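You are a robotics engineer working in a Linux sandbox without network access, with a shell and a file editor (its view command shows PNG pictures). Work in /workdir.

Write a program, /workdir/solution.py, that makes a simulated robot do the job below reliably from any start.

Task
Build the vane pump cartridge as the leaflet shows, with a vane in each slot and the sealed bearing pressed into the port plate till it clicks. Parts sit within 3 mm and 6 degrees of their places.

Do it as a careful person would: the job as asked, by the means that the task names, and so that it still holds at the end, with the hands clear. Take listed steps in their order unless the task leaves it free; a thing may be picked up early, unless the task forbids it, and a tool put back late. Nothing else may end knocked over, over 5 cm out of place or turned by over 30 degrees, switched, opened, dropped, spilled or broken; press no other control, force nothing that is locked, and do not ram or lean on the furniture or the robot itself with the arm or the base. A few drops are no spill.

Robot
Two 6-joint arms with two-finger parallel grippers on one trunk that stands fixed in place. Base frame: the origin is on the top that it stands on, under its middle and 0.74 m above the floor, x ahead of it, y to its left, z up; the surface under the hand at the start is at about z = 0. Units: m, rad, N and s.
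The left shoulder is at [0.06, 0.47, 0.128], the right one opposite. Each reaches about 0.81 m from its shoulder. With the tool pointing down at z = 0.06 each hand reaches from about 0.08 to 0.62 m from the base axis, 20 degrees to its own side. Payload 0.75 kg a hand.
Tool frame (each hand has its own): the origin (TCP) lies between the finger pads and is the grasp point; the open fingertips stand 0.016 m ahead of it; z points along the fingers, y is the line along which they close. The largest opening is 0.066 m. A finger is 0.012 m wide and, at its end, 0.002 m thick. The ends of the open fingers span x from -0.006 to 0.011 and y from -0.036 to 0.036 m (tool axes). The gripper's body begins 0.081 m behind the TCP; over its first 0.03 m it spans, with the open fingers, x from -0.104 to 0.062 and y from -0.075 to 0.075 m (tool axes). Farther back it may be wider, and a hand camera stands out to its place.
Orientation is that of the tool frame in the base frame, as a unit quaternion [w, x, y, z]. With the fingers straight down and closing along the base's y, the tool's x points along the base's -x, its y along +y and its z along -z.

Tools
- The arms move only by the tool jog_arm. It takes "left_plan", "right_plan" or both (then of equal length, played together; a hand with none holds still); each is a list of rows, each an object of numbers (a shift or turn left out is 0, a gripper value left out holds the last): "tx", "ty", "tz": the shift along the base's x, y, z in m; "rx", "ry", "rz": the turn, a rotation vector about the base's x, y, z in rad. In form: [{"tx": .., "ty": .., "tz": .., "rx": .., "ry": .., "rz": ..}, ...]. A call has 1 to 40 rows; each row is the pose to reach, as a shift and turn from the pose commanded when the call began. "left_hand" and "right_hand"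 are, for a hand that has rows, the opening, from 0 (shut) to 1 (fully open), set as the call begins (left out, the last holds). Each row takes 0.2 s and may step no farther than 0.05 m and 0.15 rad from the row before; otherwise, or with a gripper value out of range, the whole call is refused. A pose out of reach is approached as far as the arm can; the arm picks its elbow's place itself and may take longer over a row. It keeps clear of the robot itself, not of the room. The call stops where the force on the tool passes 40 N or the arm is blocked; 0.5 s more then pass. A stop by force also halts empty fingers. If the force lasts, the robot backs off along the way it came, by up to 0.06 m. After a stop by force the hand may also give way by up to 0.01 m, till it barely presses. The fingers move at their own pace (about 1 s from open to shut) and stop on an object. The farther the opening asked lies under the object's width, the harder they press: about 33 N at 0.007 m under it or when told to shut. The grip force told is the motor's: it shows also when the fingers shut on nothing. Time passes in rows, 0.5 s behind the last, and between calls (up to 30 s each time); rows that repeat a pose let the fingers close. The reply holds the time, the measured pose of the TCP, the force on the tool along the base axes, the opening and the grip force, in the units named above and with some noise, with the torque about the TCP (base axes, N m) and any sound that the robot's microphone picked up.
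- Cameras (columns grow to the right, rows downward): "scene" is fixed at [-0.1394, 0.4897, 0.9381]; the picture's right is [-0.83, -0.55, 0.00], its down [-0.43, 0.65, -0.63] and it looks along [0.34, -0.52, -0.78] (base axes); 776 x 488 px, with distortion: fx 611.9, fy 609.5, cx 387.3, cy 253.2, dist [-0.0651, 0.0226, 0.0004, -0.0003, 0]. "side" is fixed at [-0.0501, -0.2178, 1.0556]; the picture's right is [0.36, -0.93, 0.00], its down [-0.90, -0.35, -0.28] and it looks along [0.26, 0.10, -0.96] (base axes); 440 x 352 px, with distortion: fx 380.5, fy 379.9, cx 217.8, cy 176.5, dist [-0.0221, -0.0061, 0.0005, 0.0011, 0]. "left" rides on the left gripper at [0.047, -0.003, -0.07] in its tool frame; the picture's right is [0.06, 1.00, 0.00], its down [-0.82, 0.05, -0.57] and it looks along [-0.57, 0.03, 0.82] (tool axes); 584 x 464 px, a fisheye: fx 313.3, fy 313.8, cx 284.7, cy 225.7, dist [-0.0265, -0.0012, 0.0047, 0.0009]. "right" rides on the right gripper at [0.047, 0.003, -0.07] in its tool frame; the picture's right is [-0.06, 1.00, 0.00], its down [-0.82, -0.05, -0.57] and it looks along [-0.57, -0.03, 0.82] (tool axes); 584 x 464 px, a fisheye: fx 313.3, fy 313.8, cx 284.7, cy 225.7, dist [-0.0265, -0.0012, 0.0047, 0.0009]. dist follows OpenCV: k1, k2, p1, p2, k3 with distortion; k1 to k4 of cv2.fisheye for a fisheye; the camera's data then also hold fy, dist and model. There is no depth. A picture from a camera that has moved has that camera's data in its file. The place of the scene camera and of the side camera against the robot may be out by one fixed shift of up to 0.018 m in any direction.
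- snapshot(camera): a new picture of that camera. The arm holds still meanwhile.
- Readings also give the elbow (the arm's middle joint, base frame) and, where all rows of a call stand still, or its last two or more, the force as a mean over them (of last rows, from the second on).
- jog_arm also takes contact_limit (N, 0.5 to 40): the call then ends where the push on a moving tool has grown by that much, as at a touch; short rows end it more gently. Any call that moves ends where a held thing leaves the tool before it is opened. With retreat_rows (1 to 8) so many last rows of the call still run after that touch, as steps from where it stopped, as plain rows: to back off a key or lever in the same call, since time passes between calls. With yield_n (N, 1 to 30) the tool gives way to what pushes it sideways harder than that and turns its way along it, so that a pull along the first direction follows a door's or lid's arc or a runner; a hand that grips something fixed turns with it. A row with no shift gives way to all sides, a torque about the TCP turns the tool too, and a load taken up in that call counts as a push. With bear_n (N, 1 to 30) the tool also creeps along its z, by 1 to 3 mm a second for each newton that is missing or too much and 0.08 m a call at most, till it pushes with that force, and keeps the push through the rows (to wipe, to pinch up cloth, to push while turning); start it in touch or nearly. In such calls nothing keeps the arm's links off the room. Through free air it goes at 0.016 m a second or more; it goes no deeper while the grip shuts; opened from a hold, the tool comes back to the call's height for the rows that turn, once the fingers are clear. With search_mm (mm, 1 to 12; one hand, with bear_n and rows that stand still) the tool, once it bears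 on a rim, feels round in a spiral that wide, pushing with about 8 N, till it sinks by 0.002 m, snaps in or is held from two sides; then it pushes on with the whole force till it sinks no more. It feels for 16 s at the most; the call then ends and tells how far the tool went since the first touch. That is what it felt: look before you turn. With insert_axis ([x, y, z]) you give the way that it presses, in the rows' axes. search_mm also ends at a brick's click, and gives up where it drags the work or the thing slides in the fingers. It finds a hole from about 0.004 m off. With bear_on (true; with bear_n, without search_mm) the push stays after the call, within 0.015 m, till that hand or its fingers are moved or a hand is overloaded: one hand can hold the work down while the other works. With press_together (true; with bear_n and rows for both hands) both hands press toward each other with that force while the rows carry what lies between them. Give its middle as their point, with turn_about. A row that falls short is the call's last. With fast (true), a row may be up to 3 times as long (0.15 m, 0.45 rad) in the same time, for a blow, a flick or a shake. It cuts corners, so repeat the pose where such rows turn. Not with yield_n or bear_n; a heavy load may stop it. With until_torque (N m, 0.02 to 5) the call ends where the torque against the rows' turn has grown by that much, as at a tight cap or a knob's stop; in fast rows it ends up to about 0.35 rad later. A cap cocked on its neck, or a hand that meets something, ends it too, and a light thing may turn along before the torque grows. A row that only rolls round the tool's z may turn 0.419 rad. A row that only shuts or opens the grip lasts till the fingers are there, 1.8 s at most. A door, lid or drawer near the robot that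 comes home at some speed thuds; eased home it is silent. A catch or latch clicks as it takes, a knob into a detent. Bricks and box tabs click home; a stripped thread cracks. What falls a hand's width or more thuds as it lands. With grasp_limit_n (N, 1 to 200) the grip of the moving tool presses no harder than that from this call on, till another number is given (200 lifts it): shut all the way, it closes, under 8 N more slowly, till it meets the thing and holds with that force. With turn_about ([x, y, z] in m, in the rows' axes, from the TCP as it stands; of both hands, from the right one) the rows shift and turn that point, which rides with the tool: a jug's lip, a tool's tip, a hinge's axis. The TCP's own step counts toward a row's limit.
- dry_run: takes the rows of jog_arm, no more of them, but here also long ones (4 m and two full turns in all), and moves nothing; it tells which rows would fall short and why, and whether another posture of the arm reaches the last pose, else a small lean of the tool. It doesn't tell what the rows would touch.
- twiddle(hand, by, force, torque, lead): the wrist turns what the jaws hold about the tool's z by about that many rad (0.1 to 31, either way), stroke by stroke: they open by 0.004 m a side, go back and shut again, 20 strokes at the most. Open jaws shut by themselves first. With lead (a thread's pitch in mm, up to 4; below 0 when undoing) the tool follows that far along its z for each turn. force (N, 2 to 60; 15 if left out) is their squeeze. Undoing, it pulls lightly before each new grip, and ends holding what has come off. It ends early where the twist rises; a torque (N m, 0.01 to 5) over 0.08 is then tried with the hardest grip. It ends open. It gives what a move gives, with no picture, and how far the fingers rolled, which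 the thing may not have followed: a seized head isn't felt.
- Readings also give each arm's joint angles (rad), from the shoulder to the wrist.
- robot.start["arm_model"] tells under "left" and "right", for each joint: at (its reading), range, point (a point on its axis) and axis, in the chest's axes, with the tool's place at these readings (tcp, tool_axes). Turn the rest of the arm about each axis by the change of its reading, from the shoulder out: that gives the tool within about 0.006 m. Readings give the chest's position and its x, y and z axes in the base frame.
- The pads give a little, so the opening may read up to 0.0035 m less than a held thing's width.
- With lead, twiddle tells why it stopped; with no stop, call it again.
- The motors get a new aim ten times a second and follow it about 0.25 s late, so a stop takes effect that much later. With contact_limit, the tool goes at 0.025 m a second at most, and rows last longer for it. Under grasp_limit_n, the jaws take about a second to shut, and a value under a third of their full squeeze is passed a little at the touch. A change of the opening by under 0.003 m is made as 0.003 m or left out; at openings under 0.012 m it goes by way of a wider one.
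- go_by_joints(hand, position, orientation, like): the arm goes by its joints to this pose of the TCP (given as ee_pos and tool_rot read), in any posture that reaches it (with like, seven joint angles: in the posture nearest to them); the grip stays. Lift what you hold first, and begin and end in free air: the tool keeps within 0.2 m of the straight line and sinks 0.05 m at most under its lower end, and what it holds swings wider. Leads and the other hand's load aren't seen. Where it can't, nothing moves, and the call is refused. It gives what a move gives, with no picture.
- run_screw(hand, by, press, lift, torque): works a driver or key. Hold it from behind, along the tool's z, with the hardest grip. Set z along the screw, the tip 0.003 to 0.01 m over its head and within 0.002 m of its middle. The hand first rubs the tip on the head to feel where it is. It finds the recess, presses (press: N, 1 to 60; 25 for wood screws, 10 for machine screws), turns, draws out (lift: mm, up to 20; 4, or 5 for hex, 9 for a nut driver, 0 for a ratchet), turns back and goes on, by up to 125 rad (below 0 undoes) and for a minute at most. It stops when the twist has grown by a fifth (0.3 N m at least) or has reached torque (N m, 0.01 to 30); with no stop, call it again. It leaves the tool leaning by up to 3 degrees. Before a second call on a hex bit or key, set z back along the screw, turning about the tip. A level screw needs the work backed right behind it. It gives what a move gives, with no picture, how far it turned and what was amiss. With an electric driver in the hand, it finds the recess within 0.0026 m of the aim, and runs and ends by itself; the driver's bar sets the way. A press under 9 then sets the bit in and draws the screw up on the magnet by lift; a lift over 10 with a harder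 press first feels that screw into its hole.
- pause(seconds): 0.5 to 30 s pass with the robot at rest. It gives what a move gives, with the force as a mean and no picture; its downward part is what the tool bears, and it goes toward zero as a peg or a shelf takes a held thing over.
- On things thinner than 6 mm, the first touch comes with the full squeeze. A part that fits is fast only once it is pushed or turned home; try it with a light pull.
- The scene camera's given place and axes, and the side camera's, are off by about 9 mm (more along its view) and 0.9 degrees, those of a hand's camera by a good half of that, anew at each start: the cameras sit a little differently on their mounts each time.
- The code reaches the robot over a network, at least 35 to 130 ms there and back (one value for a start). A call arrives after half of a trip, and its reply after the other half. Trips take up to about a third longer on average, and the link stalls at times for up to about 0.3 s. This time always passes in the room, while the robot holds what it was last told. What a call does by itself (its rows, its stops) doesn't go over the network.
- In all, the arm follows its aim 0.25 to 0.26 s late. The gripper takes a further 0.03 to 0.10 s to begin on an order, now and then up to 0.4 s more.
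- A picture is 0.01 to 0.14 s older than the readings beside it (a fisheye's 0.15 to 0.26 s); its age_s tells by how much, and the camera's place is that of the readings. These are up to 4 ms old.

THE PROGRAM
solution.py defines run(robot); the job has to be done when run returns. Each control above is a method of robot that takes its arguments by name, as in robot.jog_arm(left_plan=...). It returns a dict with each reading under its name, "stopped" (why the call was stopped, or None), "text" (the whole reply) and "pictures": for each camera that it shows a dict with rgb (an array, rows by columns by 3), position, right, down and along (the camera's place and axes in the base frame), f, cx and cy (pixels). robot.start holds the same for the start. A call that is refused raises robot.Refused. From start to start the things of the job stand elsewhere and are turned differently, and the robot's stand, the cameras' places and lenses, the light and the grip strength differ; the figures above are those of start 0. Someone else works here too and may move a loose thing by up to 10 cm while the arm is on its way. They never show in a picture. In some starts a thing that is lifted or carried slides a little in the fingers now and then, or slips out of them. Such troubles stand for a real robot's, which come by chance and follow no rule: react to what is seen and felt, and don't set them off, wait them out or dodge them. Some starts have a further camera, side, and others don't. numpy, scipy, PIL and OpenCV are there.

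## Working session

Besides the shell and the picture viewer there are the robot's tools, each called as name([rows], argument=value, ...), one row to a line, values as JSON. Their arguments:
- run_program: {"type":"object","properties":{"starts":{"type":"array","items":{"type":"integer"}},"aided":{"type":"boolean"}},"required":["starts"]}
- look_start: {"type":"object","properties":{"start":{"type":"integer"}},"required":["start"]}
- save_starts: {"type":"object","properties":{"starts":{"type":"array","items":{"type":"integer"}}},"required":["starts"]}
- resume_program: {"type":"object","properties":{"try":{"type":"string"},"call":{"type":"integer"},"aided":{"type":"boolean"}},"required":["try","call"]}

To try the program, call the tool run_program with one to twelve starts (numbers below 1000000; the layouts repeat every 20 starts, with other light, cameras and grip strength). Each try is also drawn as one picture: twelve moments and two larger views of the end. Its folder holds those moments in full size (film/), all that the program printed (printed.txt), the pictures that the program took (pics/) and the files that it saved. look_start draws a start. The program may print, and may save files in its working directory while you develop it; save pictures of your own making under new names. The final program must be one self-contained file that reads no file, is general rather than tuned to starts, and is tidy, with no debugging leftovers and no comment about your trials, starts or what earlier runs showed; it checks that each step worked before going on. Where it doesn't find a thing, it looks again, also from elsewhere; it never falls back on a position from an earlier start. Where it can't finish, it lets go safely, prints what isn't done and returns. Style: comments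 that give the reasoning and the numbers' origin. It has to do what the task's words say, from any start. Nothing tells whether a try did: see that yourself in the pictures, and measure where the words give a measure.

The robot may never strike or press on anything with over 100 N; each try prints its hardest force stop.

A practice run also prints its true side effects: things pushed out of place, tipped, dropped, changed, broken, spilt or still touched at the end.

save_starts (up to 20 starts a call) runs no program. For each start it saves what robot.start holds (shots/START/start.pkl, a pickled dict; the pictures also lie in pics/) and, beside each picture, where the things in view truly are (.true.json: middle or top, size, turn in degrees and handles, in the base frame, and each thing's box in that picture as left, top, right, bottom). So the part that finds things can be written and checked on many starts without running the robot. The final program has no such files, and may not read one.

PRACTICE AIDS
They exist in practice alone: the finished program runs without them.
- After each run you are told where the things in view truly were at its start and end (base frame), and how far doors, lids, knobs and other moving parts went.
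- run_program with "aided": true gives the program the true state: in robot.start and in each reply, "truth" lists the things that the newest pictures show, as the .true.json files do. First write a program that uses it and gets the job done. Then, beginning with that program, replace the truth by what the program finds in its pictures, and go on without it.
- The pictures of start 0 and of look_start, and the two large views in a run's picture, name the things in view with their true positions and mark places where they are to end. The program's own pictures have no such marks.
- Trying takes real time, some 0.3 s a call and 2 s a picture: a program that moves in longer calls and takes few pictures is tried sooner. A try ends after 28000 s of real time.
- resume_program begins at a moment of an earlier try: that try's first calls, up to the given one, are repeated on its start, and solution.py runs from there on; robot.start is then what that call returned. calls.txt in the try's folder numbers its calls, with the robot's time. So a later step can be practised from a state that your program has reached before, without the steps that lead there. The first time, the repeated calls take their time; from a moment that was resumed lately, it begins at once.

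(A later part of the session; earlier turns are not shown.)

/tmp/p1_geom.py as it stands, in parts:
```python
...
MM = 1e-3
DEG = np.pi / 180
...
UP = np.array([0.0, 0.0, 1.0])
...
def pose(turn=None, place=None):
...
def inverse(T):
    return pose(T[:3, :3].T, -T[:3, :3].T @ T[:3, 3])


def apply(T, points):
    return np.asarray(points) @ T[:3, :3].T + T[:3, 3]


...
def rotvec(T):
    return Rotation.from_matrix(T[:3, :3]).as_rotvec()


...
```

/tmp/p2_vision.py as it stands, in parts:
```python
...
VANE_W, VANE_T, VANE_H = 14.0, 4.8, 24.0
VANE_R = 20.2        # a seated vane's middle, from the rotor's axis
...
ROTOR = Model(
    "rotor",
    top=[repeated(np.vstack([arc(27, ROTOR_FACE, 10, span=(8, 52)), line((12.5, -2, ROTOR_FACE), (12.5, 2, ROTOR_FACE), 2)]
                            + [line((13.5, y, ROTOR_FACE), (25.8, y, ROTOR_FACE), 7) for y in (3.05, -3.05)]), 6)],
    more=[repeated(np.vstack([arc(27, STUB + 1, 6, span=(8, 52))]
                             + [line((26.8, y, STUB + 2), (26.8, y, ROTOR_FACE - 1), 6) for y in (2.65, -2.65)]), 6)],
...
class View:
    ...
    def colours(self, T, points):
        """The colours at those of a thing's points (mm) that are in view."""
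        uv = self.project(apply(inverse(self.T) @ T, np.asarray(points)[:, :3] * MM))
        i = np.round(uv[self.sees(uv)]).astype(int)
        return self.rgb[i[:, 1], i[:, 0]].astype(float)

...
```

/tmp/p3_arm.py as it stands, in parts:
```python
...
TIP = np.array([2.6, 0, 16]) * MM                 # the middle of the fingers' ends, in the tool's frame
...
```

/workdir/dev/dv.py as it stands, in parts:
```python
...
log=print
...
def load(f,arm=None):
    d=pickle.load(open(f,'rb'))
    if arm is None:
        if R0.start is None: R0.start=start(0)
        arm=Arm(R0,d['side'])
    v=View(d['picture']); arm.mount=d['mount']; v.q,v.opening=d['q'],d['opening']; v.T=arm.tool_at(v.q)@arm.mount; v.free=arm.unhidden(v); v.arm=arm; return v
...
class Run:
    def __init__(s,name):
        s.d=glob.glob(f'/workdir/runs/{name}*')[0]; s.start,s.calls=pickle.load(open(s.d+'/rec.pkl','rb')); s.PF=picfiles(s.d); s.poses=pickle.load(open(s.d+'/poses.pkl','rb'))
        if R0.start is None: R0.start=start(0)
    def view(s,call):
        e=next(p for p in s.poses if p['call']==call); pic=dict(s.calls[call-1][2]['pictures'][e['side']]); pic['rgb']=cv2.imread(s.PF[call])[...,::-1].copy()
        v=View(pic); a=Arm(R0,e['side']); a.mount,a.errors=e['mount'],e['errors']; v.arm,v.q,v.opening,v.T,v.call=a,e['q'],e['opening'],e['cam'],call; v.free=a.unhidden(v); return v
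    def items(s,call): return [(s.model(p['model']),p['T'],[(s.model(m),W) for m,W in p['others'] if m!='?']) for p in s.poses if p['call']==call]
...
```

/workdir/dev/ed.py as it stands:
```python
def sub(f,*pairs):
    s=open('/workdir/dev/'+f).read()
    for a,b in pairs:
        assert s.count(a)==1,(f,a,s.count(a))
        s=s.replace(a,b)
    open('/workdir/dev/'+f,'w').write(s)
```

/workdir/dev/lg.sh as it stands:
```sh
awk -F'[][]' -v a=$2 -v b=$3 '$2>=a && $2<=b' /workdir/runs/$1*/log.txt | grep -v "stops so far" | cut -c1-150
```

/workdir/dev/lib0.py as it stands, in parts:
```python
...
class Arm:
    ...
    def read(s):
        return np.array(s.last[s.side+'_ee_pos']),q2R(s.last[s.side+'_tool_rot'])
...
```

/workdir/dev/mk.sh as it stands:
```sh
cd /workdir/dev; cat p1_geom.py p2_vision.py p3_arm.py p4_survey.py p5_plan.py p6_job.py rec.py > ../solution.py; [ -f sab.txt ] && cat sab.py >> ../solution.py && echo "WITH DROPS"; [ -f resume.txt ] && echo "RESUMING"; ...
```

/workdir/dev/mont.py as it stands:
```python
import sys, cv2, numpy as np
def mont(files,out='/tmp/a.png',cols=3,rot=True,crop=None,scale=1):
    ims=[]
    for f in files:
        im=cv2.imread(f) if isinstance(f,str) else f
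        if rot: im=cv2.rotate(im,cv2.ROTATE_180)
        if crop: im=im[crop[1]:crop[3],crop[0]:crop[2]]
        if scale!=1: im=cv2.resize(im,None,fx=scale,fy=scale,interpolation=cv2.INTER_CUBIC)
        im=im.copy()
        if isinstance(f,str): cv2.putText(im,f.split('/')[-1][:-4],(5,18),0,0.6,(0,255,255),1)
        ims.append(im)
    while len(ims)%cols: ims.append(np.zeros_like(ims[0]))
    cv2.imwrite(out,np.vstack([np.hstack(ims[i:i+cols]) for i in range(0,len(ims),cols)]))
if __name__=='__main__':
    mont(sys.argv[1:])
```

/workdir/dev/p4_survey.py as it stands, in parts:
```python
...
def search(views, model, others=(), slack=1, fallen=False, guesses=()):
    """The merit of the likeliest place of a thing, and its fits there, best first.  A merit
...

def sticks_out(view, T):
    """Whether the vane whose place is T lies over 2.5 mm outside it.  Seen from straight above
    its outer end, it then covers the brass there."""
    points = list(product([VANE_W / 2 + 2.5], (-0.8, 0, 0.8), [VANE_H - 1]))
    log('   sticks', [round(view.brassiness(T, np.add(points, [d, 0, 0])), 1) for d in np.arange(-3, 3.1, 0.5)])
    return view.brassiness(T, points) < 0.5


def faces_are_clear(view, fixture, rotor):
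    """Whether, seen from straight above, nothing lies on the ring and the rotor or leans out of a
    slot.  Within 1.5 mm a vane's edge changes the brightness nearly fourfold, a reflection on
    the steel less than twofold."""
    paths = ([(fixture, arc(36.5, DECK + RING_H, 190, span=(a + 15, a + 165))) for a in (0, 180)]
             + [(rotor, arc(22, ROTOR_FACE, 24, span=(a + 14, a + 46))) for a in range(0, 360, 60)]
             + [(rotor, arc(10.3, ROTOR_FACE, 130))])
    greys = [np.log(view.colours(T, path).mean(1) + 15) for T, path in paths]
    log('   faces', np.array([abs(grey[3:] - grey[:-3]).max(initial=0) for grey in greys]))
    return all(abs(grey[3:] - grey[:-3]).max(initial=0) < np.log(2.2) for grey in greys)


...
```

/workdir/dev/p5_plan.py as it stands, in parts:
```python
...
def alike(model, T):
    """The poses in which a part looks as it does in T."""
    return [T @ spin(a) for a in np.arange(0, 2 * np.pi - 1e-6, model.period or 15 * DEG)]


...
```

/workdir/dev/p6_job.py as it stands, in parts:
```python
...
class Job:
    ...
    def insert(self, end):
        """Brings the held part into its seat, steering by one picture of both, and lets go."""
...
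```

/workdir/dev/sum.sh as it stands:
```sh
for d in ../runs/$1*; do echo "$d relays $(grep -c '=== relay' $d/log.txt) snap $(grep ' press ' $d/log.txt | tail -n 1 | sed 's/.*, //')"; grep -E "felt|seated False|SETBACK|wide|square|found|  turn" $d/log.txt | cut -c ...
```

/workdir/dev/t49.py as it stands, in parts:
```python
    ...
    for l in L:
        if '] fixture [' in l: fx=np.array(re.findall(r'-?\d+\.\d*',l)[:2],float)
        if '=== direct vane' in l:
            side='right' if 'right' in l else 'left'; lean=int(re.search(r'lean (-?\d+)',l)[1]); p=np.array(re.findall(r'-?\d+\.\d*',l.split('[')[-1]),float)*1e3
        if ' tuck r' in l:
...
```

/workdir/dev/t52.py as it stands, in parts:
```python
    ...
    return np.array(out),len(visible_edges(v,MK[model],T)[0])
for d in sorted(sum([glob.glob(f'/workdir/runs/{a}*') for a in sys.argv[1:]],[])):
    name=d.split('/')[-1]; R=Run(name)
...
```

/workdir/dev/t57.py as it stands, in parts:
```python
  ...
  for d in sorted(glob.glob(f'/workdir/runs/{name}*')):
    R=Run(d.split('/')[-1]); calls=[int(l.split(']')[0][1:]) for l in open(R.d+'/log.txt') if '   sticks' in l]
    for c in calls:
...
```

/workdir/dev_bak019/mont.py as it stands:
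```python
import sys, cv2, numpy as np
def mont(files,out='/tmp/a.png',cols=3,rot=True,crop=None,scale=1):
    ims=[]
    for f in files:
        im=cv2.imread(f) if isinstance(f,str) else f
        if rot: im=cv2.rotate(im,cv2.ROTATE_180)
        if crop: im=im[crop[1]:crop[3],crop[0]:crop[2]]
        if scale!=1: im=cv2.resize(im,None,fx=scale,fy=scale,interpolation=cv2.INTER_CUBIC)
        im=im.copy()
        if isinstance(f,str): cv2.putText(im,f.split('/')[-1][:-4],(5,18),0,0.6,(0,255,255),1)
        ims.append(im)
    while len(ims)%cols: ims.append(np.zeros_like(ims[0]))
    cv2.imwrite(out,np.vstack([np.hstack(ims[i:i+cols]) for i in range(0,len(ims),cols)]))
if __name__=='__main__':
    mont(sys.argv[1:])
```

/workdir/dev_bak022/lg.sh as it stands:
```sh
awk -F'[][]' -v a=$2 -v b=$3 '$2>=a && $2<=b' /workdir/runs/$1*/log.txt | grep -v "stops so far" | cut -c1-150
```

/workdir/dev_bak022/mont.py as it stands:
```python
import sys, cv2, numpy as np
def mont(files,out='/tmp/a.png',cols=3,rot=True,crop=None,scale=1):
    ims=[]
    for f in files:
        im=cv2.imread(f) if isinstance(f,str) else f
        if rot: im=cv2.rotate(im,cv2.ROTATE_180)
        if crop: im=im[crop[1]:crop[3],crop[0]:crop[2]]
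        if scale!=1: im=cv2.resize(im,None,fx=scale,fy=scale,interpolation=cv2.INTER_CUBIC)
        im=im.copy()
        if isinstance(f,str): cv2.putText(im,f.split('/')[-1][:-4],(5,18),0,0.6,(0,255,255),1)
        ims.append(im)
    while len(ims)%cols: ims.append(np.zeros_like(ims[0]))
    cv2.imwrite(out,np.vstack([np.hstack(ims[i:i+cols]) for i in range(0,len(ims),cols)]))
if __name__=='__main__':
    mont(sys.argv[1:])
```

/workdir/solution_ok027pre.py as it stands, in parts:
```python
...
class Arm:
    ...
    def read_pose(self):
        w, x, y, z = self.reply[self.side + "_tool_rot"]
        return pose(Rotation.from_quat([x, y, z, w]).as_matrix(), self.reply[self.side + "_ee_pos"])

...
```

View /tmp/a.png

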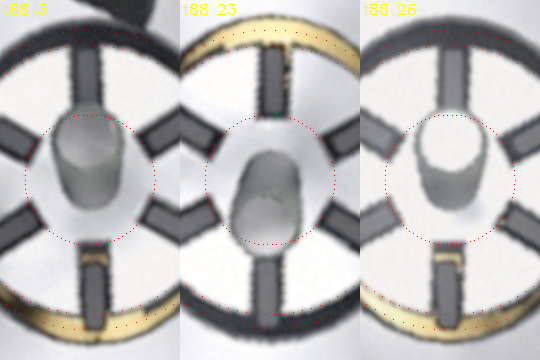

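```bash
cd /workdir/dev; cat > t58.py <<'E'
from dv import *
import sys,re
num=lambda s:np.array(re.findall(r'-?\d+\.\d*',s),float)
rows=[]
for d in sorted(sum([glob.glob(f'/workdir/runs/{a}*') for a in sys.argv[1:]],[])):
    L=open(d+'/log.txt').read().split('\n'); st,calls=pickle.load(open(d+'/rec.pkl','rb')); vane=False; fx=None
    for l in L:
        if '] fixture [' in l: fx=num(l)[:2]
        if '===' in l:
            vane='direct vane' in l
            if vane: side='right' if 'right' in l else 'left'; lean=int(re.search(r'lean (-?\d+)',l)[1]); p=num(l.split('[')[-1])*1e3
        if vane and ']  at ' in l and fx is not None:
            c=int(l[1:l.index(']')]); off=num(l.split(' at ')[1])
            a=np.arctan2(*(p-fx)[::-1])/DEG; a=round((a-30)/60)*60+30
            if abs(a)!=90: continue
            def vane_at(k):
                r=calls[k][2]; w,x,y,z=r[side+'_tool_rot']; T=pose(Rotation.from_quat([x,y,z,w]).as_matrix(),r[side+'_ee_pos']); return T
            T0=vane_at(c-1); P=inverse(T0)@np.r_[apply(T0,TIP)-[0,0,.014],1]
            u=np.array([0,np.sign(a),0]); mv=[((vane_at(k)@P-T0@P)[:3]@u)/MM for k in (c,c+1)]
            tl=[rotvec(vane_at(k)@inverse(T0))@np.cross(UP,u)/DEG for k in (c,c+1)]
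            F=[np.dot(calls[k][2][side+'_force'],u) for k in (c-1,c,c+1)]
            near=(a<0)==(side=='right')
            print(d[-11:],a,side,'near' if near else 'far ','lean',lean,'r %.1f tilt %.1f z %.1f'%(22.74+off[0],4.8+off[4],off[2]),'moved',np.round(mv,1),'-> r %.1f'%(22.74+off[0]+mv[1]),'dtilt',np.round(tl,1),'F',np.round(F,1))
E
python3 t58.py 034 037 | sort -k4,4 -k2,2
```

```text
034_start80 90 right far  lean 5 r 22.4 tilt 4.8 z 14.3 moved [-4.5 -5.7] -> r 16.7 dtilt [0.1 0.2] F [ 1.2 18.8 14.4]
034_start83 90 right far  lean 5 r 21.1 tilt 4.7 z 14.9 moved [-3.1 -3. ] -> r 18.1 dtilt [0.2 0.2] F [ 1.8 18.4 -6.5]
034_start85 90 right far  lean -10 r 21.8 tilt 4.8 z 12.4 moved [-2.  -3.2] -> r 18.7 dtilt [-0.2 -0.1] F [-0.1 14.8 11. ]
034_start91 90 right far  lean 0 r 21.9 tilt 4.6 z 12.4 moved [-3.5 -4.4] -> r 17.5 dtilt [ 0.  -0.1] F [ 0.8 16.8 11.2]
034_start80 -90 right near lean -10 r 21.2 tilt 5.0 z 14.2 moved [-1.5 -2.5] -> r 18.8 dtilt [-0.5 -0.2] F [-0.7 11.2  8.6]
034_start81 -90 right near lean -10 r 21.4 tilt 4.7 z 14.0 moved [-1.8 -3.3] -> r 18.1 dtilt [-0.2 -0.2] F [-2.  15.1 11.1]
034_start82 -90 right near lean -10 r 21.2 tilt 4.5 z 12.6 moved [-1.9 -0.8] -> r 20.4 dtilt [-0.4 -0.7] F [-1.  15.4  3.2]
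034_start83 -90 right near lean -10 r 21.3 tilt 4.6 z 13.7 moved [-1.5 -1.7] -> r 19.6 dtilt [-0.5 -0.5] F [-1.  11.4 -2.9]
034_start85 -90 right near lean -10 r 21.9 tilt 4.8 z 12.6 moved [-2.  -4.2] -> r 17.7 dtilt [-0.6 -0.2] F [-0.2  9.3  8. ]
034_start91 -90 right near lean -10 r 21.8 tilt 4.8 z 12.3 moved [-1.8 -4.4] -> r 17.4 dtilt [-0.7 -0.2] F [-0.1 12.3  7.1]
037_start86 -90 right near lean -10 r 20.7 tilt 5.3 z 12.7 moved [-1.1 -2.8] -> r 17.9 dtilt [-0.5 -0.2] F [-1.9 15.6 10.3]
037_start87 -90 right near lean -10 r 20.9 tilt 4.9 z 15.8 moved [-2.  -3.4] -> r 17.5 dtilt [-0.2  0. ] F [-0.3 14.9  9.3]
037_start88 -90 right near lean -10 r 22.1 tilt 4.8 z 14.1 moved [-2.7 -3.2] -> r 18.9 dtilt [-0.2 -0.2] F [-3.4 12.9 11.4]
037_start89 -90 right near lean -30 r 21.5 tilt 4.9 z 12.3 moved [-3.  -3.2] -> r 18.3 dtilt [-0. -0.] F [-1.3 11.5  1.8]
037_start93 -90 right near lean -10 r 21.8 tilt 4.9 z 15.4 moved [-2.6 -3.9] -> r 17.9 dtilt [-0.5 -0.2] F [-1.4 11.4  7.2]
034_start81 90 left near lean -10 r 21.2 tilt 4.9 z 13.8 moved [-0.5 -1.7] -> r 19.4 dtilt [-0.4 -0.5] F [-1.9 12.7  8.7]
034_start82 90 left near lean -10 r 21.1 tilt 4.9 z 12.6 moved [-0.6 -0.9] -> r 20.2 dtilt [-0.4 -0.3] F [-0.7 11.2 -0.7]
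037_start86 90 left near lean -25 r 21.7 tilt 4.7 z 12.8 moved [-1.7 -4.7] -> r 17.0 dtilt [-0.2  0. ] F [-0.9 12.5  5.5]
037_start87 90 left near lean -10 r 21.3 tilt 5.0 z 12.5 moved [-1.7 -2.4] -> r 18.9 dtilt [-0.2 -0.2] F [-2.5 12.1  8.1]
037_start88 90 left near lean -10 r 21.2 tilt 4.5 z 12.8 moved [-1.6 -3.8] -> r 17.4 dtilt [0.  0.1] F [-1.4 11.5  7.6]
037_start89 90 left near lean -35 r 20.5 tilt 4.6 z 12.8 moved [-0.9 -2.6] -> r 17.9 dtilt [0.1 0.2] F [-0.1 10.9  5.2]
037_start93 90 left near lean -15 r 20.8 tilt 4.8 z 13.6 moved [-0.8 -3.2] -> r 17.6 dtilt [-0.5 -0.2] F [ 0.1 13.2  8.1]
```

```bash
cd /workdir/dev; cat > t59.py <<'E'
from dv import *
R=Run('041_start88')
for c,s in ((3,-1),(23,1),(26,-1)):
    v=R.view(c); T=[t for m,t,_ in R.items(c) if m is ROTOR][-1]
    T=min(alike(ROTOR,T),key=lambda T:-s*T[1,0])
    print(c,np.median(v.rgb[v.free],axis=0)); 
    for y in (0,6): print(v.colours(T,[(np.sqrt(r*r-y*y),y,37) for r in np.arange(24,33,.7)]).astype(int).T)
E
python3 t59.py
```

```text
3 [121. 133. 129.]
[[ 69  74  69  69  70  70  72  66  65 104 148 114  70]
 [ 70  73  69  69  72  69  71  65  56  89 124  94  61]
 [ 74  77  74  74  76  74  76  66  42  59  80  55  51]]
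[[243 243 239 224 192 147 235 242 240 241 240 196 111]
 [240 239 238 224 190 137 214 219 214 215 216 182 105]
 [237 239 237 222 185 114 151 152 143 144 145 131  83]]
23 [129. 141. 136.]
[[ 75  76  78  67  38 151 238 255 254 255 255 238 195]
 [ 76  74  78  66  36 144 230 246 242 239 238 223 181]
 [ 80  79  82  69  27 105 171 179 171 167 167 160 134]]
[[255 255 255 250 198 140 224 254 254 253 252 225 143]
 [253 252 250 246 193 134 212 235 234 230 230 207 133]
 [252 250 250 246 190 109 157 166 161 156 159 150 103]]
26 [117. 127. 123.]
[[ 90  89  89  85  83  83  83  81  70 147 205 114 122]
 [ 90  87  88  86  83  84  82  81  63 129 181 101 121]
 [ 95  93  93  92  90  87  89  85  51  91 125  75 120]]
[[241 241 242 226 158 119 150 159 159 161 163 121  97]
 [237 238 239 222 154 107 126 134 132 134 139 107  93]
 [235 238 237 224 150  85  86  87  80  82  93  80  90]]
```

```bash
cd /workdir/dev; cat > /tmp/e.py <<'E'
import sys,re; sys.path.insert(0,'/workdir/dev')
from ed import sub
s=open('p4_survey.py').read()
a=s.index('def sticks_out('); b=s.index('def faces_are_clear(')
s=s[:a]+'''def sticks_out(view, T):
    """Whether the vane whose place is T lies over 2.6 mm outside it.  Seen from straight above,
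    its grey then covers the brass there, which may be pale in strong light."""
    colours = view.colours(T, list(product([VANE_W / 2 + 2.6], (-0.8, 0, 0.8), [VANE_H - 1])))
    log('   sticks r', next((VANE_R + d for d in np.arange(-1, 6, .1) for c in [view.colours(T, [(7 + d, y, 23) for y in (-.8, 0, .8)])] if (c[:, 0] < np.minimum(1.3 * c[:, 2] + 3, 200)).sum() < 2), None))
    return np.sum(colours[:, 0] < np.minimum(1.3 * colours[:, 2] + 3, 200)) > 1


'''+s[b:]
open('p4_survey.py','w').write(s)
E
python3 /tmp/e.py; cat sab.py; rm -f resume.txt; echo "dict(p={'vane':0.4,'bearing':1.0,'cam ring':1.0},most=4,seed=3,rows=(25,60))" > sab.txt; sh mk.sh; sed -i 's/"felt|seated False/"felt|sticks|seated False/' sum.sh
```

```text
# ---- DEV ONLY: deliberate drops, to practise the recoveries
_SAB = eval(open('/workdir/dev/sab.txt').read())      # dict(p={name: chance}, most=n, seed=k)
_RNG = None; _JOB = None; _DROPS = []; _PLAN = {}
_init_job = Job.__init__
def _job_init(self, robot):
    global _JOB, _RNG
    _init_job(self, robot); _JOB = self
    _RNG = np.random.default_rng(_SAB.get('seed', 0) + int(robot.start['pictures']['right']['rgb'].sum()) if 'pictures' in robot.start and 'right' in robot.start['pictures'] else _SAB.get('seed', 0))
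Job.__init__ = _job_init
_call = Arm.call
def _sab_call(self, aims, **options):
    hold = _JOB and _JOB.hold
    if hold and not options and hold.arm is self:
        if id(hold) not in _PLAN:
            _PLAN[id(hold)] = [hold, 0, None]
            if len(_DROPS) < _SAB.get('most', 3) and len(_JOB.stack) not in _DROPS and _RNG.random() < _SAB['p'].get(hold.thing.model.name, 0):
                _PLAN[id(hold)][2] = int(_RNG.integers(*_SAB.get('rows', (8, 28))))
        plan = _PLAN[id(hold)]
        if plan[2] is not None and plan[1] + len(aims) >= plan[2]:
            n = max(plan[2] - plan[1], 1); plan[2] = None
            _call(self, aims[:n]); self.wanted = self.q
            log('=== DROP', hold.thing.model.name, hold.place[:3, 3] / MM)
            _DROPS.append(len(_JOB.stack))
            self.grip(self.opening + 6, rows=3); self.grip(0, rows=6); self.take_command()
            return 'dropped on purpose'
        plan[1] += len(aims)
    return _call(self, aims, **options)
Arm.call = _sab_call
WITH DROPS
```

run_program(starts=[41,45,49,51])

```text
start 41: the program ran to its end; ended at 1020 s after 428 calls; force stops 0; side effects: none; picture: runs/042_start41/film.png
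truly, at the start (base frame, m): cam ring middle [0.343, 0.204, 0.012], turned -156.0 degrees; slotted rotor middle [0.184, 0.051, 0.036], turned -18.0 degrees; carbon vane middle [0.271, -0.125, 0.016], turned -11.0 degrees; carbon vane middle [0.265, -0.156, 0.016], turned -11.0 degrees; carbon vane middle [0.259, -0.188, 0.016], turned -11.0 degrees; carbon vane middle [0.252, -0.219, 0.016], turned -11.0 degrees; carbon vane middle [0.246, -0.25, 0.016], turned -11.0 degrees; carbon vane middle [0.239, -0.282, 0.016], turned -11.0 degrees; port plate middle [0.376, -0.09, 0.01], turned 80.0 degrees; sealed bearing middle [0.424, -0.331, 0.005], turned 16.0 degrees; vane rack middle [0.255, -0.203, 0.006], turned -101.0 degrees; leaflet middle [0.627, 0.144, 0.133], turned -88.0 degrees; rotor block middle [0.32, 0.335, 0.008], turned -90.0 degrees
truly, at the end (base frame, m): cam ring middle [0.285, 0.05, 0.058], turned 90.0 degrees; slotted rotor middle [0.285, 0.05, 0.068], turned 150.0 degrees; carbon vane middle [0.303, 0.039, 0.058], turned 150.0 degrees; carbon vane middle [0.285, 0.069, 0.058], turned -90.0 degrees; carbon vane middle [0.285, 0.03, 0.058], turned 89.0 degrees; carbon vane middle [0.268, 0.06, 0.058], turned -31.0 degrees; carbon vane middle [0.268, 0.04, 0.058], turned 30.0 degrees; carbon vane middle [0.336, 0.078, 0.013], turned -151.0 degrees; port plate middle [0.376, -0.09, 0.01], turned 80.0 degrees; sealed bearing middle [0.424, -0.331, 0.005], turned 16.0 degrees; rotor block middle [0.32, 0.335, 0.008], turned -90.0 degrees; vane rack middle [0.254, -0.211, 0.006], turned -101.0 degrees
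Setback: dropped on purpose
Setback: dropped on purpose
Setback: dropped on purpose
Not done, as no hand can bring the vane to its seat.  Not fitted: {'vane': 1, 'port plate': 1, 'bearing': 1}.  The bearing is not pressed home.

start 45: the program ran to its end; ended at 865 s after 388 calls; force stops 0; side effects: none; picture: runs/042_start45/film.png
truly, at the start (base frame, m): cam ring middle [0.376, -0.079, 0.012], turned -102.0 degrees; slotted rotor middle [0.382, 0.189, 0.036], turned 91.0 degrees; carbon vane middle [0.155, -0.253, 0.016], turned 35.0 degrees; carbon vane middle [0.174, -0.28, 0.016], turned 35.0 degrees; carbon vane middle [0.192, -0.306, 0.016], turned 35.0 degrees; carbon vane middle [0.21, -0.332, 0.016], turned 35.0 degrees; carbon vane middle [0.228, -0.358, 0.016], turned 35.0 degrees; carbon vane middle [0.246, -0.385, 0.016], turned 35.0 degrees; port plate middle [0.012, -0.143, 0.01], turned -44.0 degrees; sealed bearing middle [0.427, -0.205, 0.005], turned -154.0 degrees; vane rack middle [0.201, -0.319, 0.006], turned -55.0 degrees; rotor block middle [0.27, 0.185, 0.008], turned -90.0 degrees; leaflet middle [0.616, -0.17, 0.133], turned -92.0 degrees
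truly, at the end (base frame, m): 
Setback: dropped on purpose
Setback: dropped on purpose
Setback: dropped on purpose
Done: all parts are seen in their seats, and the bearing has clicked home.

start 49: the program ran to its end; ended at 1660 s after 659 calls; force stops 0; side effects: none; picture: runs/042_start49/film.png
truly, at the start (base frame, m): cam ring middle [0.438, 0.168, 0.012], turned -129.0 degrees; slotted rotor middle [0.427, 0.381, 0.036], turned -8.0 degrees; carbon vane middle [0.28, 0.007, 0.016], turned -13.0 degrees; carbon vane middle [0.273, -0.024, 0.016], turned -13.0 degrees; carbon vane middle [0.265, -0.055, 0.016], turned -13.0 degrees; carbon vane middle [0.258, -0.087, 0.016], turned -13.0 degrees; carbon vane middle [0.251, -0.118, 0.016], turned -13.0 degrees; carbon vane middle [0.243, -0.149, 0.016], turned -13.0 degrees; port plate middle [0.425, -0.172, 0.01], turned 7.0 degrees; sealed bearing middle [0.408, 0.027, 0.005], turned -112.0 degrees; vane rack middle [0.262, -0.071, 0.006], turned -103.0 degrees; leaflet middle [0.671, 0.196, 0.133], turned -86.0 degrees; rotor block middle [0.32, 0.435, 0.008], turned -90.0 degrees
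truly, at the end (base frame, m): 
Setback: dropped on purpose
Setback: dropped on purpose
Setback: the fingers have missed the vane
Setback: dropped on purpose
Setback: dropped on purpose
Done: all parts are seen in their seats, and the bearing has clicked home.

start 51: the program ran to its end; ended at 1520 s after 623 calls; force stops 0; side effects: none; picture: runs/042_start51/film.png
truly, at the start (base frame, m): cam ring middle [0.383, 0.094, 0.012], turned 26.0 degrees; slotted rotor middle [0.375, -0.072, 0.036], turned -102.0 degrees; carbon vane middle [0.175, -0.094, 0.016], turned 25.0 degrees; carbon vane middle [0.189, -0.123, 0.016], turned 25.0 degrees; carbon vane middle [0.202, -0.152, 0.016], turned 25.0 degrees; carbon vane middle [0.216, -0.181, 0.016], turned 25.0 degrees; carbon vane middle [0.229, -0.211, 0.016], turned 25.0 degrees; carbon vane middle [0.242, -0.24, 0.016], turned 25.0 degrees; port plate middle [0.056, -0.132, 0.01], turned -171.0 degrees; sealed bearing middle [0.313, -0.234, 0.005], turned 68.0 degrees; rotor block middle [0.32, 0.235, 0.008], turned -90.0 degrees; vane rack middle [0.209, -0.167, 0.006], turned -65.0 degrees; vane sets carton middle [0.73, 0.46, 0.025], turned -94.0 degrees; dowel pins carton middle [0.73, -0.57, 0.025], turned -85.0 degrees
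truly, at the end (base frame, m): cam ring middle [0.285, -0.05, 0.058], turned 90.0 degrees; slotted rotor middle [0.285, -0.05, 0.068], turned -29.0 degrees; carbon vane middle [0.304, -0.06, 0.058], turned 152.0 degrees; carbon vane middle [0.268, -0.041, 0.058], turned -29.0 degrees; carbon vane middle [0.303, -0.039, 0.058], turned 32.0 degrees; carbon vane middle [0.285, -0.03, 0.058], turned 91.0 degrees; port plate middle [0.285, -0.05, 0.08], turned 90.0 degrees; sealed bearing middle [0.285, -0.05, 0.09], turned -122.0 degrees; rotor block middle [0.32, 0.235, 0.008], turned -90.0 degrees; vane rack middle [0.208, -0.172, 0.006], turned -66.0 degrees
Setback: dropped on purpose
Setback: dropped on purpose
Setback: left hand out of reach, approached as far as the arm can
Setback: left hand out of reach, approached as far as the arm can
Setback: dropped on purpose
Setback: the bearing is not where it was
Setback: dropped on purpose
Done: all parts are seen in their seats, and the bearing has clicked home.
```

```bash
cd /workdir/dev; rm sab.txt; sh sum.sh 042 | grep -v "  turn\|wide"; grep DROP ../runs/042*/log.txt | cut -c9-; python3 - <<'E'
import cv2,numpy as np
ims=[cv2.imread(f'/workdir/runs/042_start{s}/film.png')[600:,:640] for s in (41,45,49,51)]
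cv2.imwrite('/tmp/a.png',np.vstack([np.hstack(ims[:2]),np.hstack(ims[2:])]))
E
```

```text
../runs/042_start41 relays 2 snap 
[51] === found bearing [13.95 14.   10.  ] merit 1.50 [ 422.11 -329.83   -3.89   -0.17    0.83    0.  ]
[67] === SETBACK dropped on purpose
[76] === found cam ring [41.98 42.   24.  ] merit 1.61 [320.71 217.23  -1.77  -0.11   0.72 141.55]
[155] === SETBACK dropped on purpose
[173] === found vane [12.   7.   4.8] merit 0.72 [335.89  77.88  12.5    0.12  -0.   120.17]
[221] === SETBACK dropped on purpose
[226]  seated False [0. 0. 0. 0. 0. 0.]
[235] === found vane [12.   7.   4.8] merit 1.22 [295.09  16.47  70.26  -0.43   0.25 101.47]
[263] === found vane [ 7.   2.4 24. ] merit 1.73 [179.9  -78.31   1.26  -0.49   0.47 -61.08]
../runs/042_start45 relays 0 snap 30.9]
[62] === SETBACK dropped on purpose
[78] === found cam ring [41.98 42.   24.  ] merit 1.65 [ 263.28 -325.81    4.63    7.13    9.61  137.74]
[223] === SETBACK dropped on purpose
[313]    sticks r 19.7
[316]    sticks r 20.0
[365] === SETBACK dropped on purpose
../runs/042_start49 relays 1 snap 27.2]
[57] === found rotor [26.8  26.98 38.  ] merit 1.36 [430.61 379.86  -1.41   0.25   0.58  -7.88]
[72] === SETBACK dropped on purpose
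[81] === found cam ring [41.98 42.   24.  ] merit 1.59 [285.14 325.06  -1.2    0.11   0.12   4.75]
[190] === SETBACK dropped on purpose
[195]  seated False [0. 0. 0. 0. 0. 0.]
[210] === found vane [ 7.   2.4 24. ] merit 1.13 [ 256.89 -112.79   -6.53   -1.42    0.31  166.6 ]
[230] === SETBACK the fingers have missed the vane
[352] === found vane [12.   2.4 14. ] merit 1.12 [277.81 141.53  75.91  -2.18   2.36  92.39]
[384] === found vane [ 7.   2.4 24. ] merit 1.69 [ 438.42  156.35    0.9    -0.71    0.28 -120.36]
[459] === SETBACK dropped on purpose
[506] === SETBACK dropped on purpose
[515] === found vane [ 7.   2.4 24. ] merit 1.44 [292.1   42.17   1.78   0.08   0.52 105.25]
[548]    sticks r 19.3
[551]    sticks r 21.799999999999997
../runs/042_start51 relays 0 snap 24.6]
[58] === found port plate [41.98 42.   19.  ] merit 0.66 [  54.39 -133.46   -1.18   -0.33    0.02   98.48]
[74] === SETBACK dropped on purpose
[83] === found cam ring [41.98 42.   24.  ] merit 1.62 [350.91 127.83  -0.82  -0.43   0.64  19.13]
[197] === SETBACK dropped on purpose
[202]  seated False [0. 0. 0. 0. 0. 0.]
[235] REFUSED go_by_joints it found no way there; nothing moved
[235] === SETBACK left hand out of reach, approached as far as the arm can
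[239]  seated False [0. 0. 0. 0. 0. 0.]
[281] REFUSED go_by_joints it found no way there; nothing moved
[281] === SETBACK left hand out of reach, approached as far as the arm can
[285]  seated False [0. 0. 0. 0. 0. 0.]
[303] === found vane [12.   7.   4.8] merit 1.36 [275.56 -80.59  72.81  -0.25  -0.17  81.2 ]
[337] === found vane [ 7.   2.4 24. ] merit 1.70 [441.5  -75.17   0.56  -0.93  -0.09   0.87]
[416] === SETBACK dropped on purpose
[478]    sticks r 20.7
[481]    sticks r 23.0
[481] === square -1.4 2
[498]    sticks r 20.7
[501]    sticks r 21.0
[536] === SETBACK the bearing is not where it was
[544] === found bearing [13.95 14.   10.  ] merit 1.41 [ 389.41 -259.96   -4.18    0.29    0.14    0.  ]
[559] === SETBACK dropped on purpose
[575] === found bearing [13.95 14.   10.  ] merit 2.17 [ 327.26 -249.55   -5.11    0.06   -0.41   -0.  ]
042_start41/log.txt:[64] === DROP cam ring [347.01 222.14 120.02]
042_start41/log.txt:[152] === DROP vane [295.49  21.25 113.01]
042_start41/log.txt:[218] === DROP vane [282.86  23.69 108.97]
042_start45/log.txt:[59] === DROP cam ring [ 242.85 -163.44  121.93]
042_start45/log.txt:[220] === DROP vane [ 238.2  -121.69  112.09]
042_start45/log.txt:[362] === DROP bearing [236.54 -98.05 139.14]
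042_start49/log.txt:[69] === DROP cam ring [290.71 219.73 120.64]
042_start49/log.txt:[187] === DROP vane [286.92 152.42 124.96]
042_start49/log.txt:[456] === DROP vane [289.72 173.09  90.68]
042_start49/log.txt:[503] === DROP vane [292.78  44.18 125.94]
042_start51/log.txt:[71] === DROP cam ring [355.79 125.8  121.52]
042_start51/log.txt:[194] === DROP vane [309.39 -71.02 112.68]
042_start51/log.txt:[413] === DROP vane [284.66 -31.38  88.14]
042_start51/log.txt:[556] === DROP bearing [ 322.27 -129.41  133.58]
```

View /tmp/a.png

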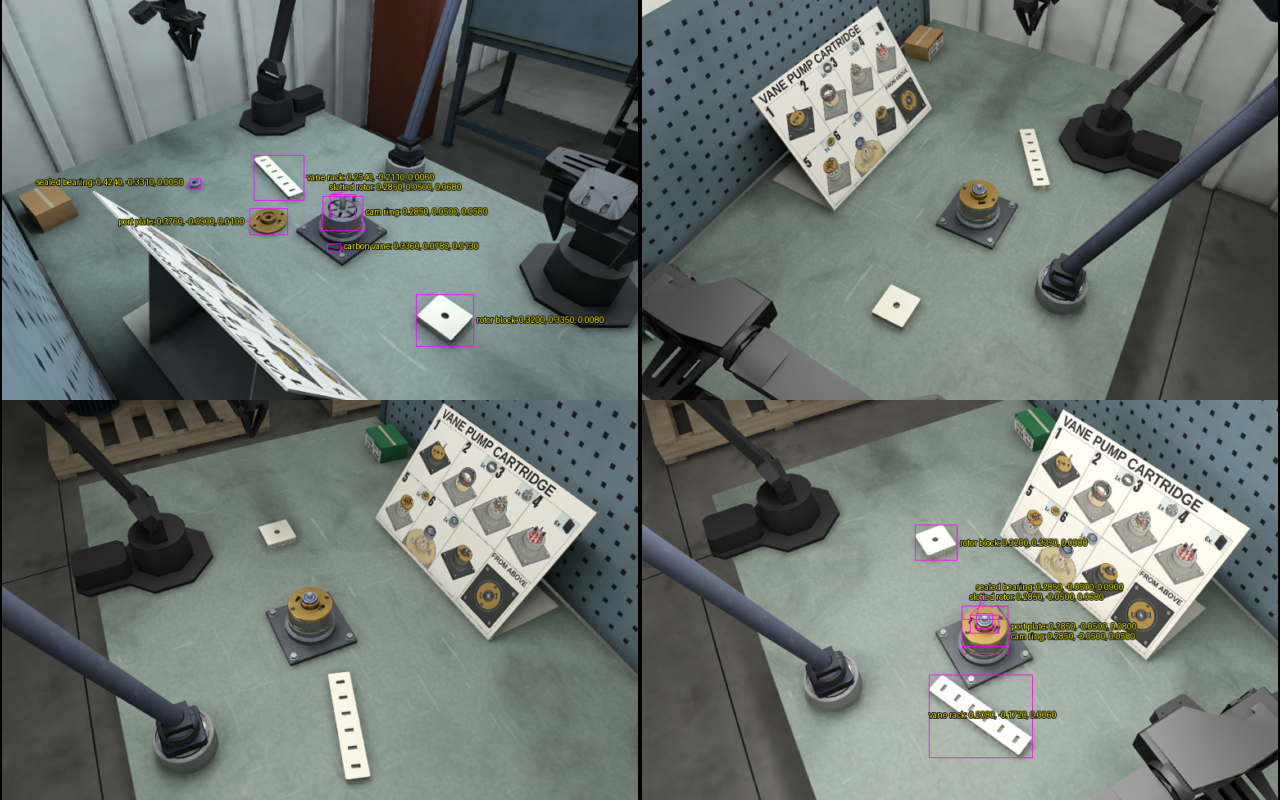

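```bash
cd /workdir/dev; python3 - <<'E'
import pickle,numpy as np
np.set_printoptions(suppress=True,precision=3,linewidth=170)
st,calls=pickle.load(open('../runs/042_start51/rec.pkl','rb'))
for k in list(range(226,237))+list(range(276,282)):
    n,kw,r=calls[k]
    if n=='snapshot' or isinstance(r,str): print(k+1,n,r if isinstance(r,str) else ''); continue
    print(k+1,n,[(a,len(b)) for a,b in kw.items() if 'plan' in a],np.array(r['left_ee_pos']),np.array(r['left_joint angles']),[(a,r[a]) for a in r if 'reach' in a])
E
grep -E "vane merit" ../runs/042_start51/log.txt | awk '$4>0' | cut -c1-130 | head -20; sh lg.sh 042_start49 195 232 | grep -v "merit -" | cut -c1-150
```

```text
227 jog_arm [('left_plan', 17)] [0.284 0.107 0.278] [ 1.042  0.295  0.     1.009 -0.054  1.871 -0.564] []
228 snapshot 
229 jog_arm [('left_plan', 6)] [0.286 0.107 0.278] [ 1.04   0.297  0.     1.004 -0.056  1.871 -0.565] []
230 jog_arm [('left_plan', 19)] [-0.009  0.401  0.177] [ 2.466 -0.888  0.     2.416 -0.054  1.648 -0.059] []
231 snapshot 
232 jog_arm [('left_plan', 25)] [0.091 0.352 0.174] [ 0.948 -0.565  0.     2.328  0.222  1.744 -2.457] []
233 snapshot 
234 jog_arm [('left_plan', 30)] [0.064 0.387 0.171] [ 0.382 -1.127  0.     2.55   0.4    1.794 -1.639] [('left hand out of reach, approached as far as the arm can', "row 17 (row 17: the arm would meet the robot's body; short by 0.002 m and 0.07 rad)")]
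235 go_by_joints it found no way there; nothing moved
236 jog_arm [('left_plan', 2)] [0.065 0.386 0.181] [ 0.37  -1.114  0.     2.513  0.403  1.815 -1.634] []
237 jog_arm [('left_plan', 28)] [ 0.288 -0.056  0.149] [ 1.267  0.443  0.     1.326 -0.398  0.899 -2.536] []
277 snapshot 
278 jog_arm [('left_plan', 26)] [0.112 0.348 0.169] [ 0.829 -0.442  0.     2.292  0.229  1.761 -2.594] []
279 snapshot 
280 jog_arm [('left_plan', 31)] [0.081 0.381 0.167] [ 0.211 -0.988  0.     2.555  0.44   1.791 -1.932] [('left hand out of reach, approached as far as the arm can', "row 16 (row 16: the arm would meet the robot's body; short by 0.003 m and 0.087 rad)")]
281 go_by_joints it found no way there; nothing moved
282 jog_arm [('left_plan', 2)] [0.083 0.38  0.176] [ 0.211 -0.986  0.     2.525  0.442  1.808 -1.908] []
[209]     vane merit 0.07 [ 312.34 -226.54   -0.07] [ 303.46 -233.42    5.1 ] ['0.47']
[209]     vane merit 0.20 [  67.75 -137.75    8.39] [  66.61 -139.82   10.19] ['0.60']
[209]     vane merit 0.12 [ 255.63 -236.78    0.47] [ 255.25 -238.61   -0.83] ['0.52']
[209]     vane merit 0.06 [ 232.57 -127.14   -3.57] [ 224.15 -120.87   -2.84] ['0.81', '0.71', '0.66']
[228]     vane merit 0.44 [-56.33 379.48   7.75] [-54.75 380.73   7.97] ['0.84']
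[228]     vane merit 0.41 [660.32  58.74   5.39] [660.83  55.29   6.64] ['0.81']
[228]     vane merit 0.45 [-61.3  377.92   7.87] [-59.13 379.57   8.46] ['0.85']
[228]     vane merit 0.38 [666.05  57.49   5.47] [667.33  54.58   7.51] ['0.78']
[248]     vane merit 0.04 [  70.82 -136.23    4.9 ] [  73.21 -136.25    5.8 ] ['0.48']
[248]     vane merit 0.27 [ 253.47 -229.38    3.5 ] [ 255.7  -235.57    3.67] ['0.67']
[274]     vane merit 0.42 [-55.25 379.69   7.75] [-53.89 381.19   8.02] ['0.82']
[274]     vane merit 0.44 [-60.18 378.15   7.86] [-58.37 379.94   8.46] ['0.84']
[294]     vane merit 0.14 [  68.64 -137.05    8.06] [  65.91 -139.16   10.3 ] ['0.54']
[303]     vane merit 0.34 [ 225.29 -215.93    7.13] [ 212.03 -196.51   11.99] ['0.82', '0.72', '0.58']
[303]     vane merit 1.36 [277.12 -81.42  70.11] [275.56 -80.59  72.81] ['0.85', '0.84', '0.77', '0.75']
[337]     vane merit 1.70 [439.59 -78.16   1.14] [441.51 -75.22   0.69] ['0.98', '0.98', '0.94']
[337]     vane merit 1.70 [439.59 -78.16   0.  ] [441.51 -75.     0.1 ] ['0.98', '0.98', '0.94']
[337]     vane merit 1.70 [441.65 -75.52   0.29] [441.5  -75.17   0.56] ['0.98', '0.98', '0.94']
[337]     vane merit 0.28 [557.16   4.27  -1.09] [556.46   4.79  -0.77] ['0.92', '0.57', '0.21']
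[195]   sight fixture 4 score 0.76 n 636 [1.31 2.4  0.47 0.21 0.06 0.46] tilt 0.7
[195]   rotor ['0.69', '0.68', '0.68', '0.36', '0.41', '0.38', '0.40', '0.35', '0.31'] n 190 [-0.11 -0.06  0.04 -0.19  0.06 -0.54]
[195]    slot 18 brassy 0.61
[195]  seated False [0. 0. 0. 0. 0. 0.]
[202]     vane merit 0.00 [285.98 154.78   0.  ] [] []
[202]     vane merit 0.42 [ 253.89 -118.47    6.73] [ 258.51 -108.56   -3.9 ] ['0.82']
[202]     vane merit 0.00 [285.   119.87  42.69] [] []
[210]     vane merit 0.00 [285.98 154.78   0.  ] [] []
[210]     vane merit 0.71 [ 246.41 -149.59    6.67] [ 246.66 -152.27    3.74] ['0.87', '0.80', '0.72', '0.69']
[210]     vane merit 1.13 [ 253.89 -118.47    6.73] [ 256.89 -112.79   -6.53] ['0.89', '0.77', '0.76', '0.54']
[210] === found vane [ 7.   2.4 24. ] merit 1.13 [ 256.89 -112.79   -6.53   -1.42    0.31  166.6 ]
[210]   costs 6.3457699606272335 4.6914467685875625
[210] === direct vane [ 7.   2.4 24. ] left lean -30 cost 6.3 [0.31 0.16]
[214]   sight vane 1 score 0.49 n 37 [ 2.22  5.43  0.32 -0.06  0.02 -0.83] tilt 0.1
[215]   land 0 [-2.21 -0.57  1.55]
[216]   sight vane 1 score 0.81 n 22 [ 0.82 -0.69 -0.81  0.13  0.03 -0.66] tilt 0.1
[216]  pick off [-0.17 -1.82 -2.62 -0.13  0.19 -1.12]
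[217]   land 1 [ 0.73 -1.96  7.9 ]
[218]   sight vane 1 score 0.78 n 21 [ 0.03  0.74 -0.14 -0.14 -0.06 -0.15] tilt 0.1
[218]  pick off [-5.09 -0.97 -6.34  0.62 -0.81  0.11]
[219]   land 2 [ 2.36 -1.6   8.04]
[220]   sight vane 1 score 0.69 n 23 [-0.42  1.6   0.66 -0.06 -0.04 -0.74] tilt 0.1
[220]  pick off [-5.65  0.66 -5.26 -0.04 -0.66 -0.81]
[221]   land 3 [ 1.8  -2.85  7.22]
[222]   sight vane 1 score 0.64 n 23 [-0.24  1.3   0.28  0.02  0.04  0.35] tilt 0.1
[222]  pick off [-5.43 -0.95 -4.89  0.69 -0.95  0.32]
[223]   land 4 [-0.59 -1.63  7.18]
[224]   sight vane 1 score 0.68 n 23 [ 0.28  0.14 -0.1   0.14  0.06  0.74] tilt 0.1
[224]  pick off [-3.75 -1.56 -6.24  0.65 -0.32  0.48]
[225]   land 5 [ 0.84 -2.04  7.12]
[226]   sight vane 1 score 0.66 n 24 [-0.3   0.5   0.46 -0.07 -0.09 -0.61] tilt 0.1
[226]  pick off [-4.24 -1.27 -5.24  0.09 -0.67 -0.79]
[227]   land 6 [ 2.38 -1.26  6.72]
[228]   sight vane 1 score 0.45 n 37 [ 0.34  1.13  0.04 -0.1   0.07  0.84] tilt 0.2
[228]  pick off [-5.92  0.53 -4.3   0.94 -0.6   0.53]
[229]  closed 0.0 21.5 [-0.3, 0.4, 12.3]
[230] === SETBACK the fingers have missed the vane
```

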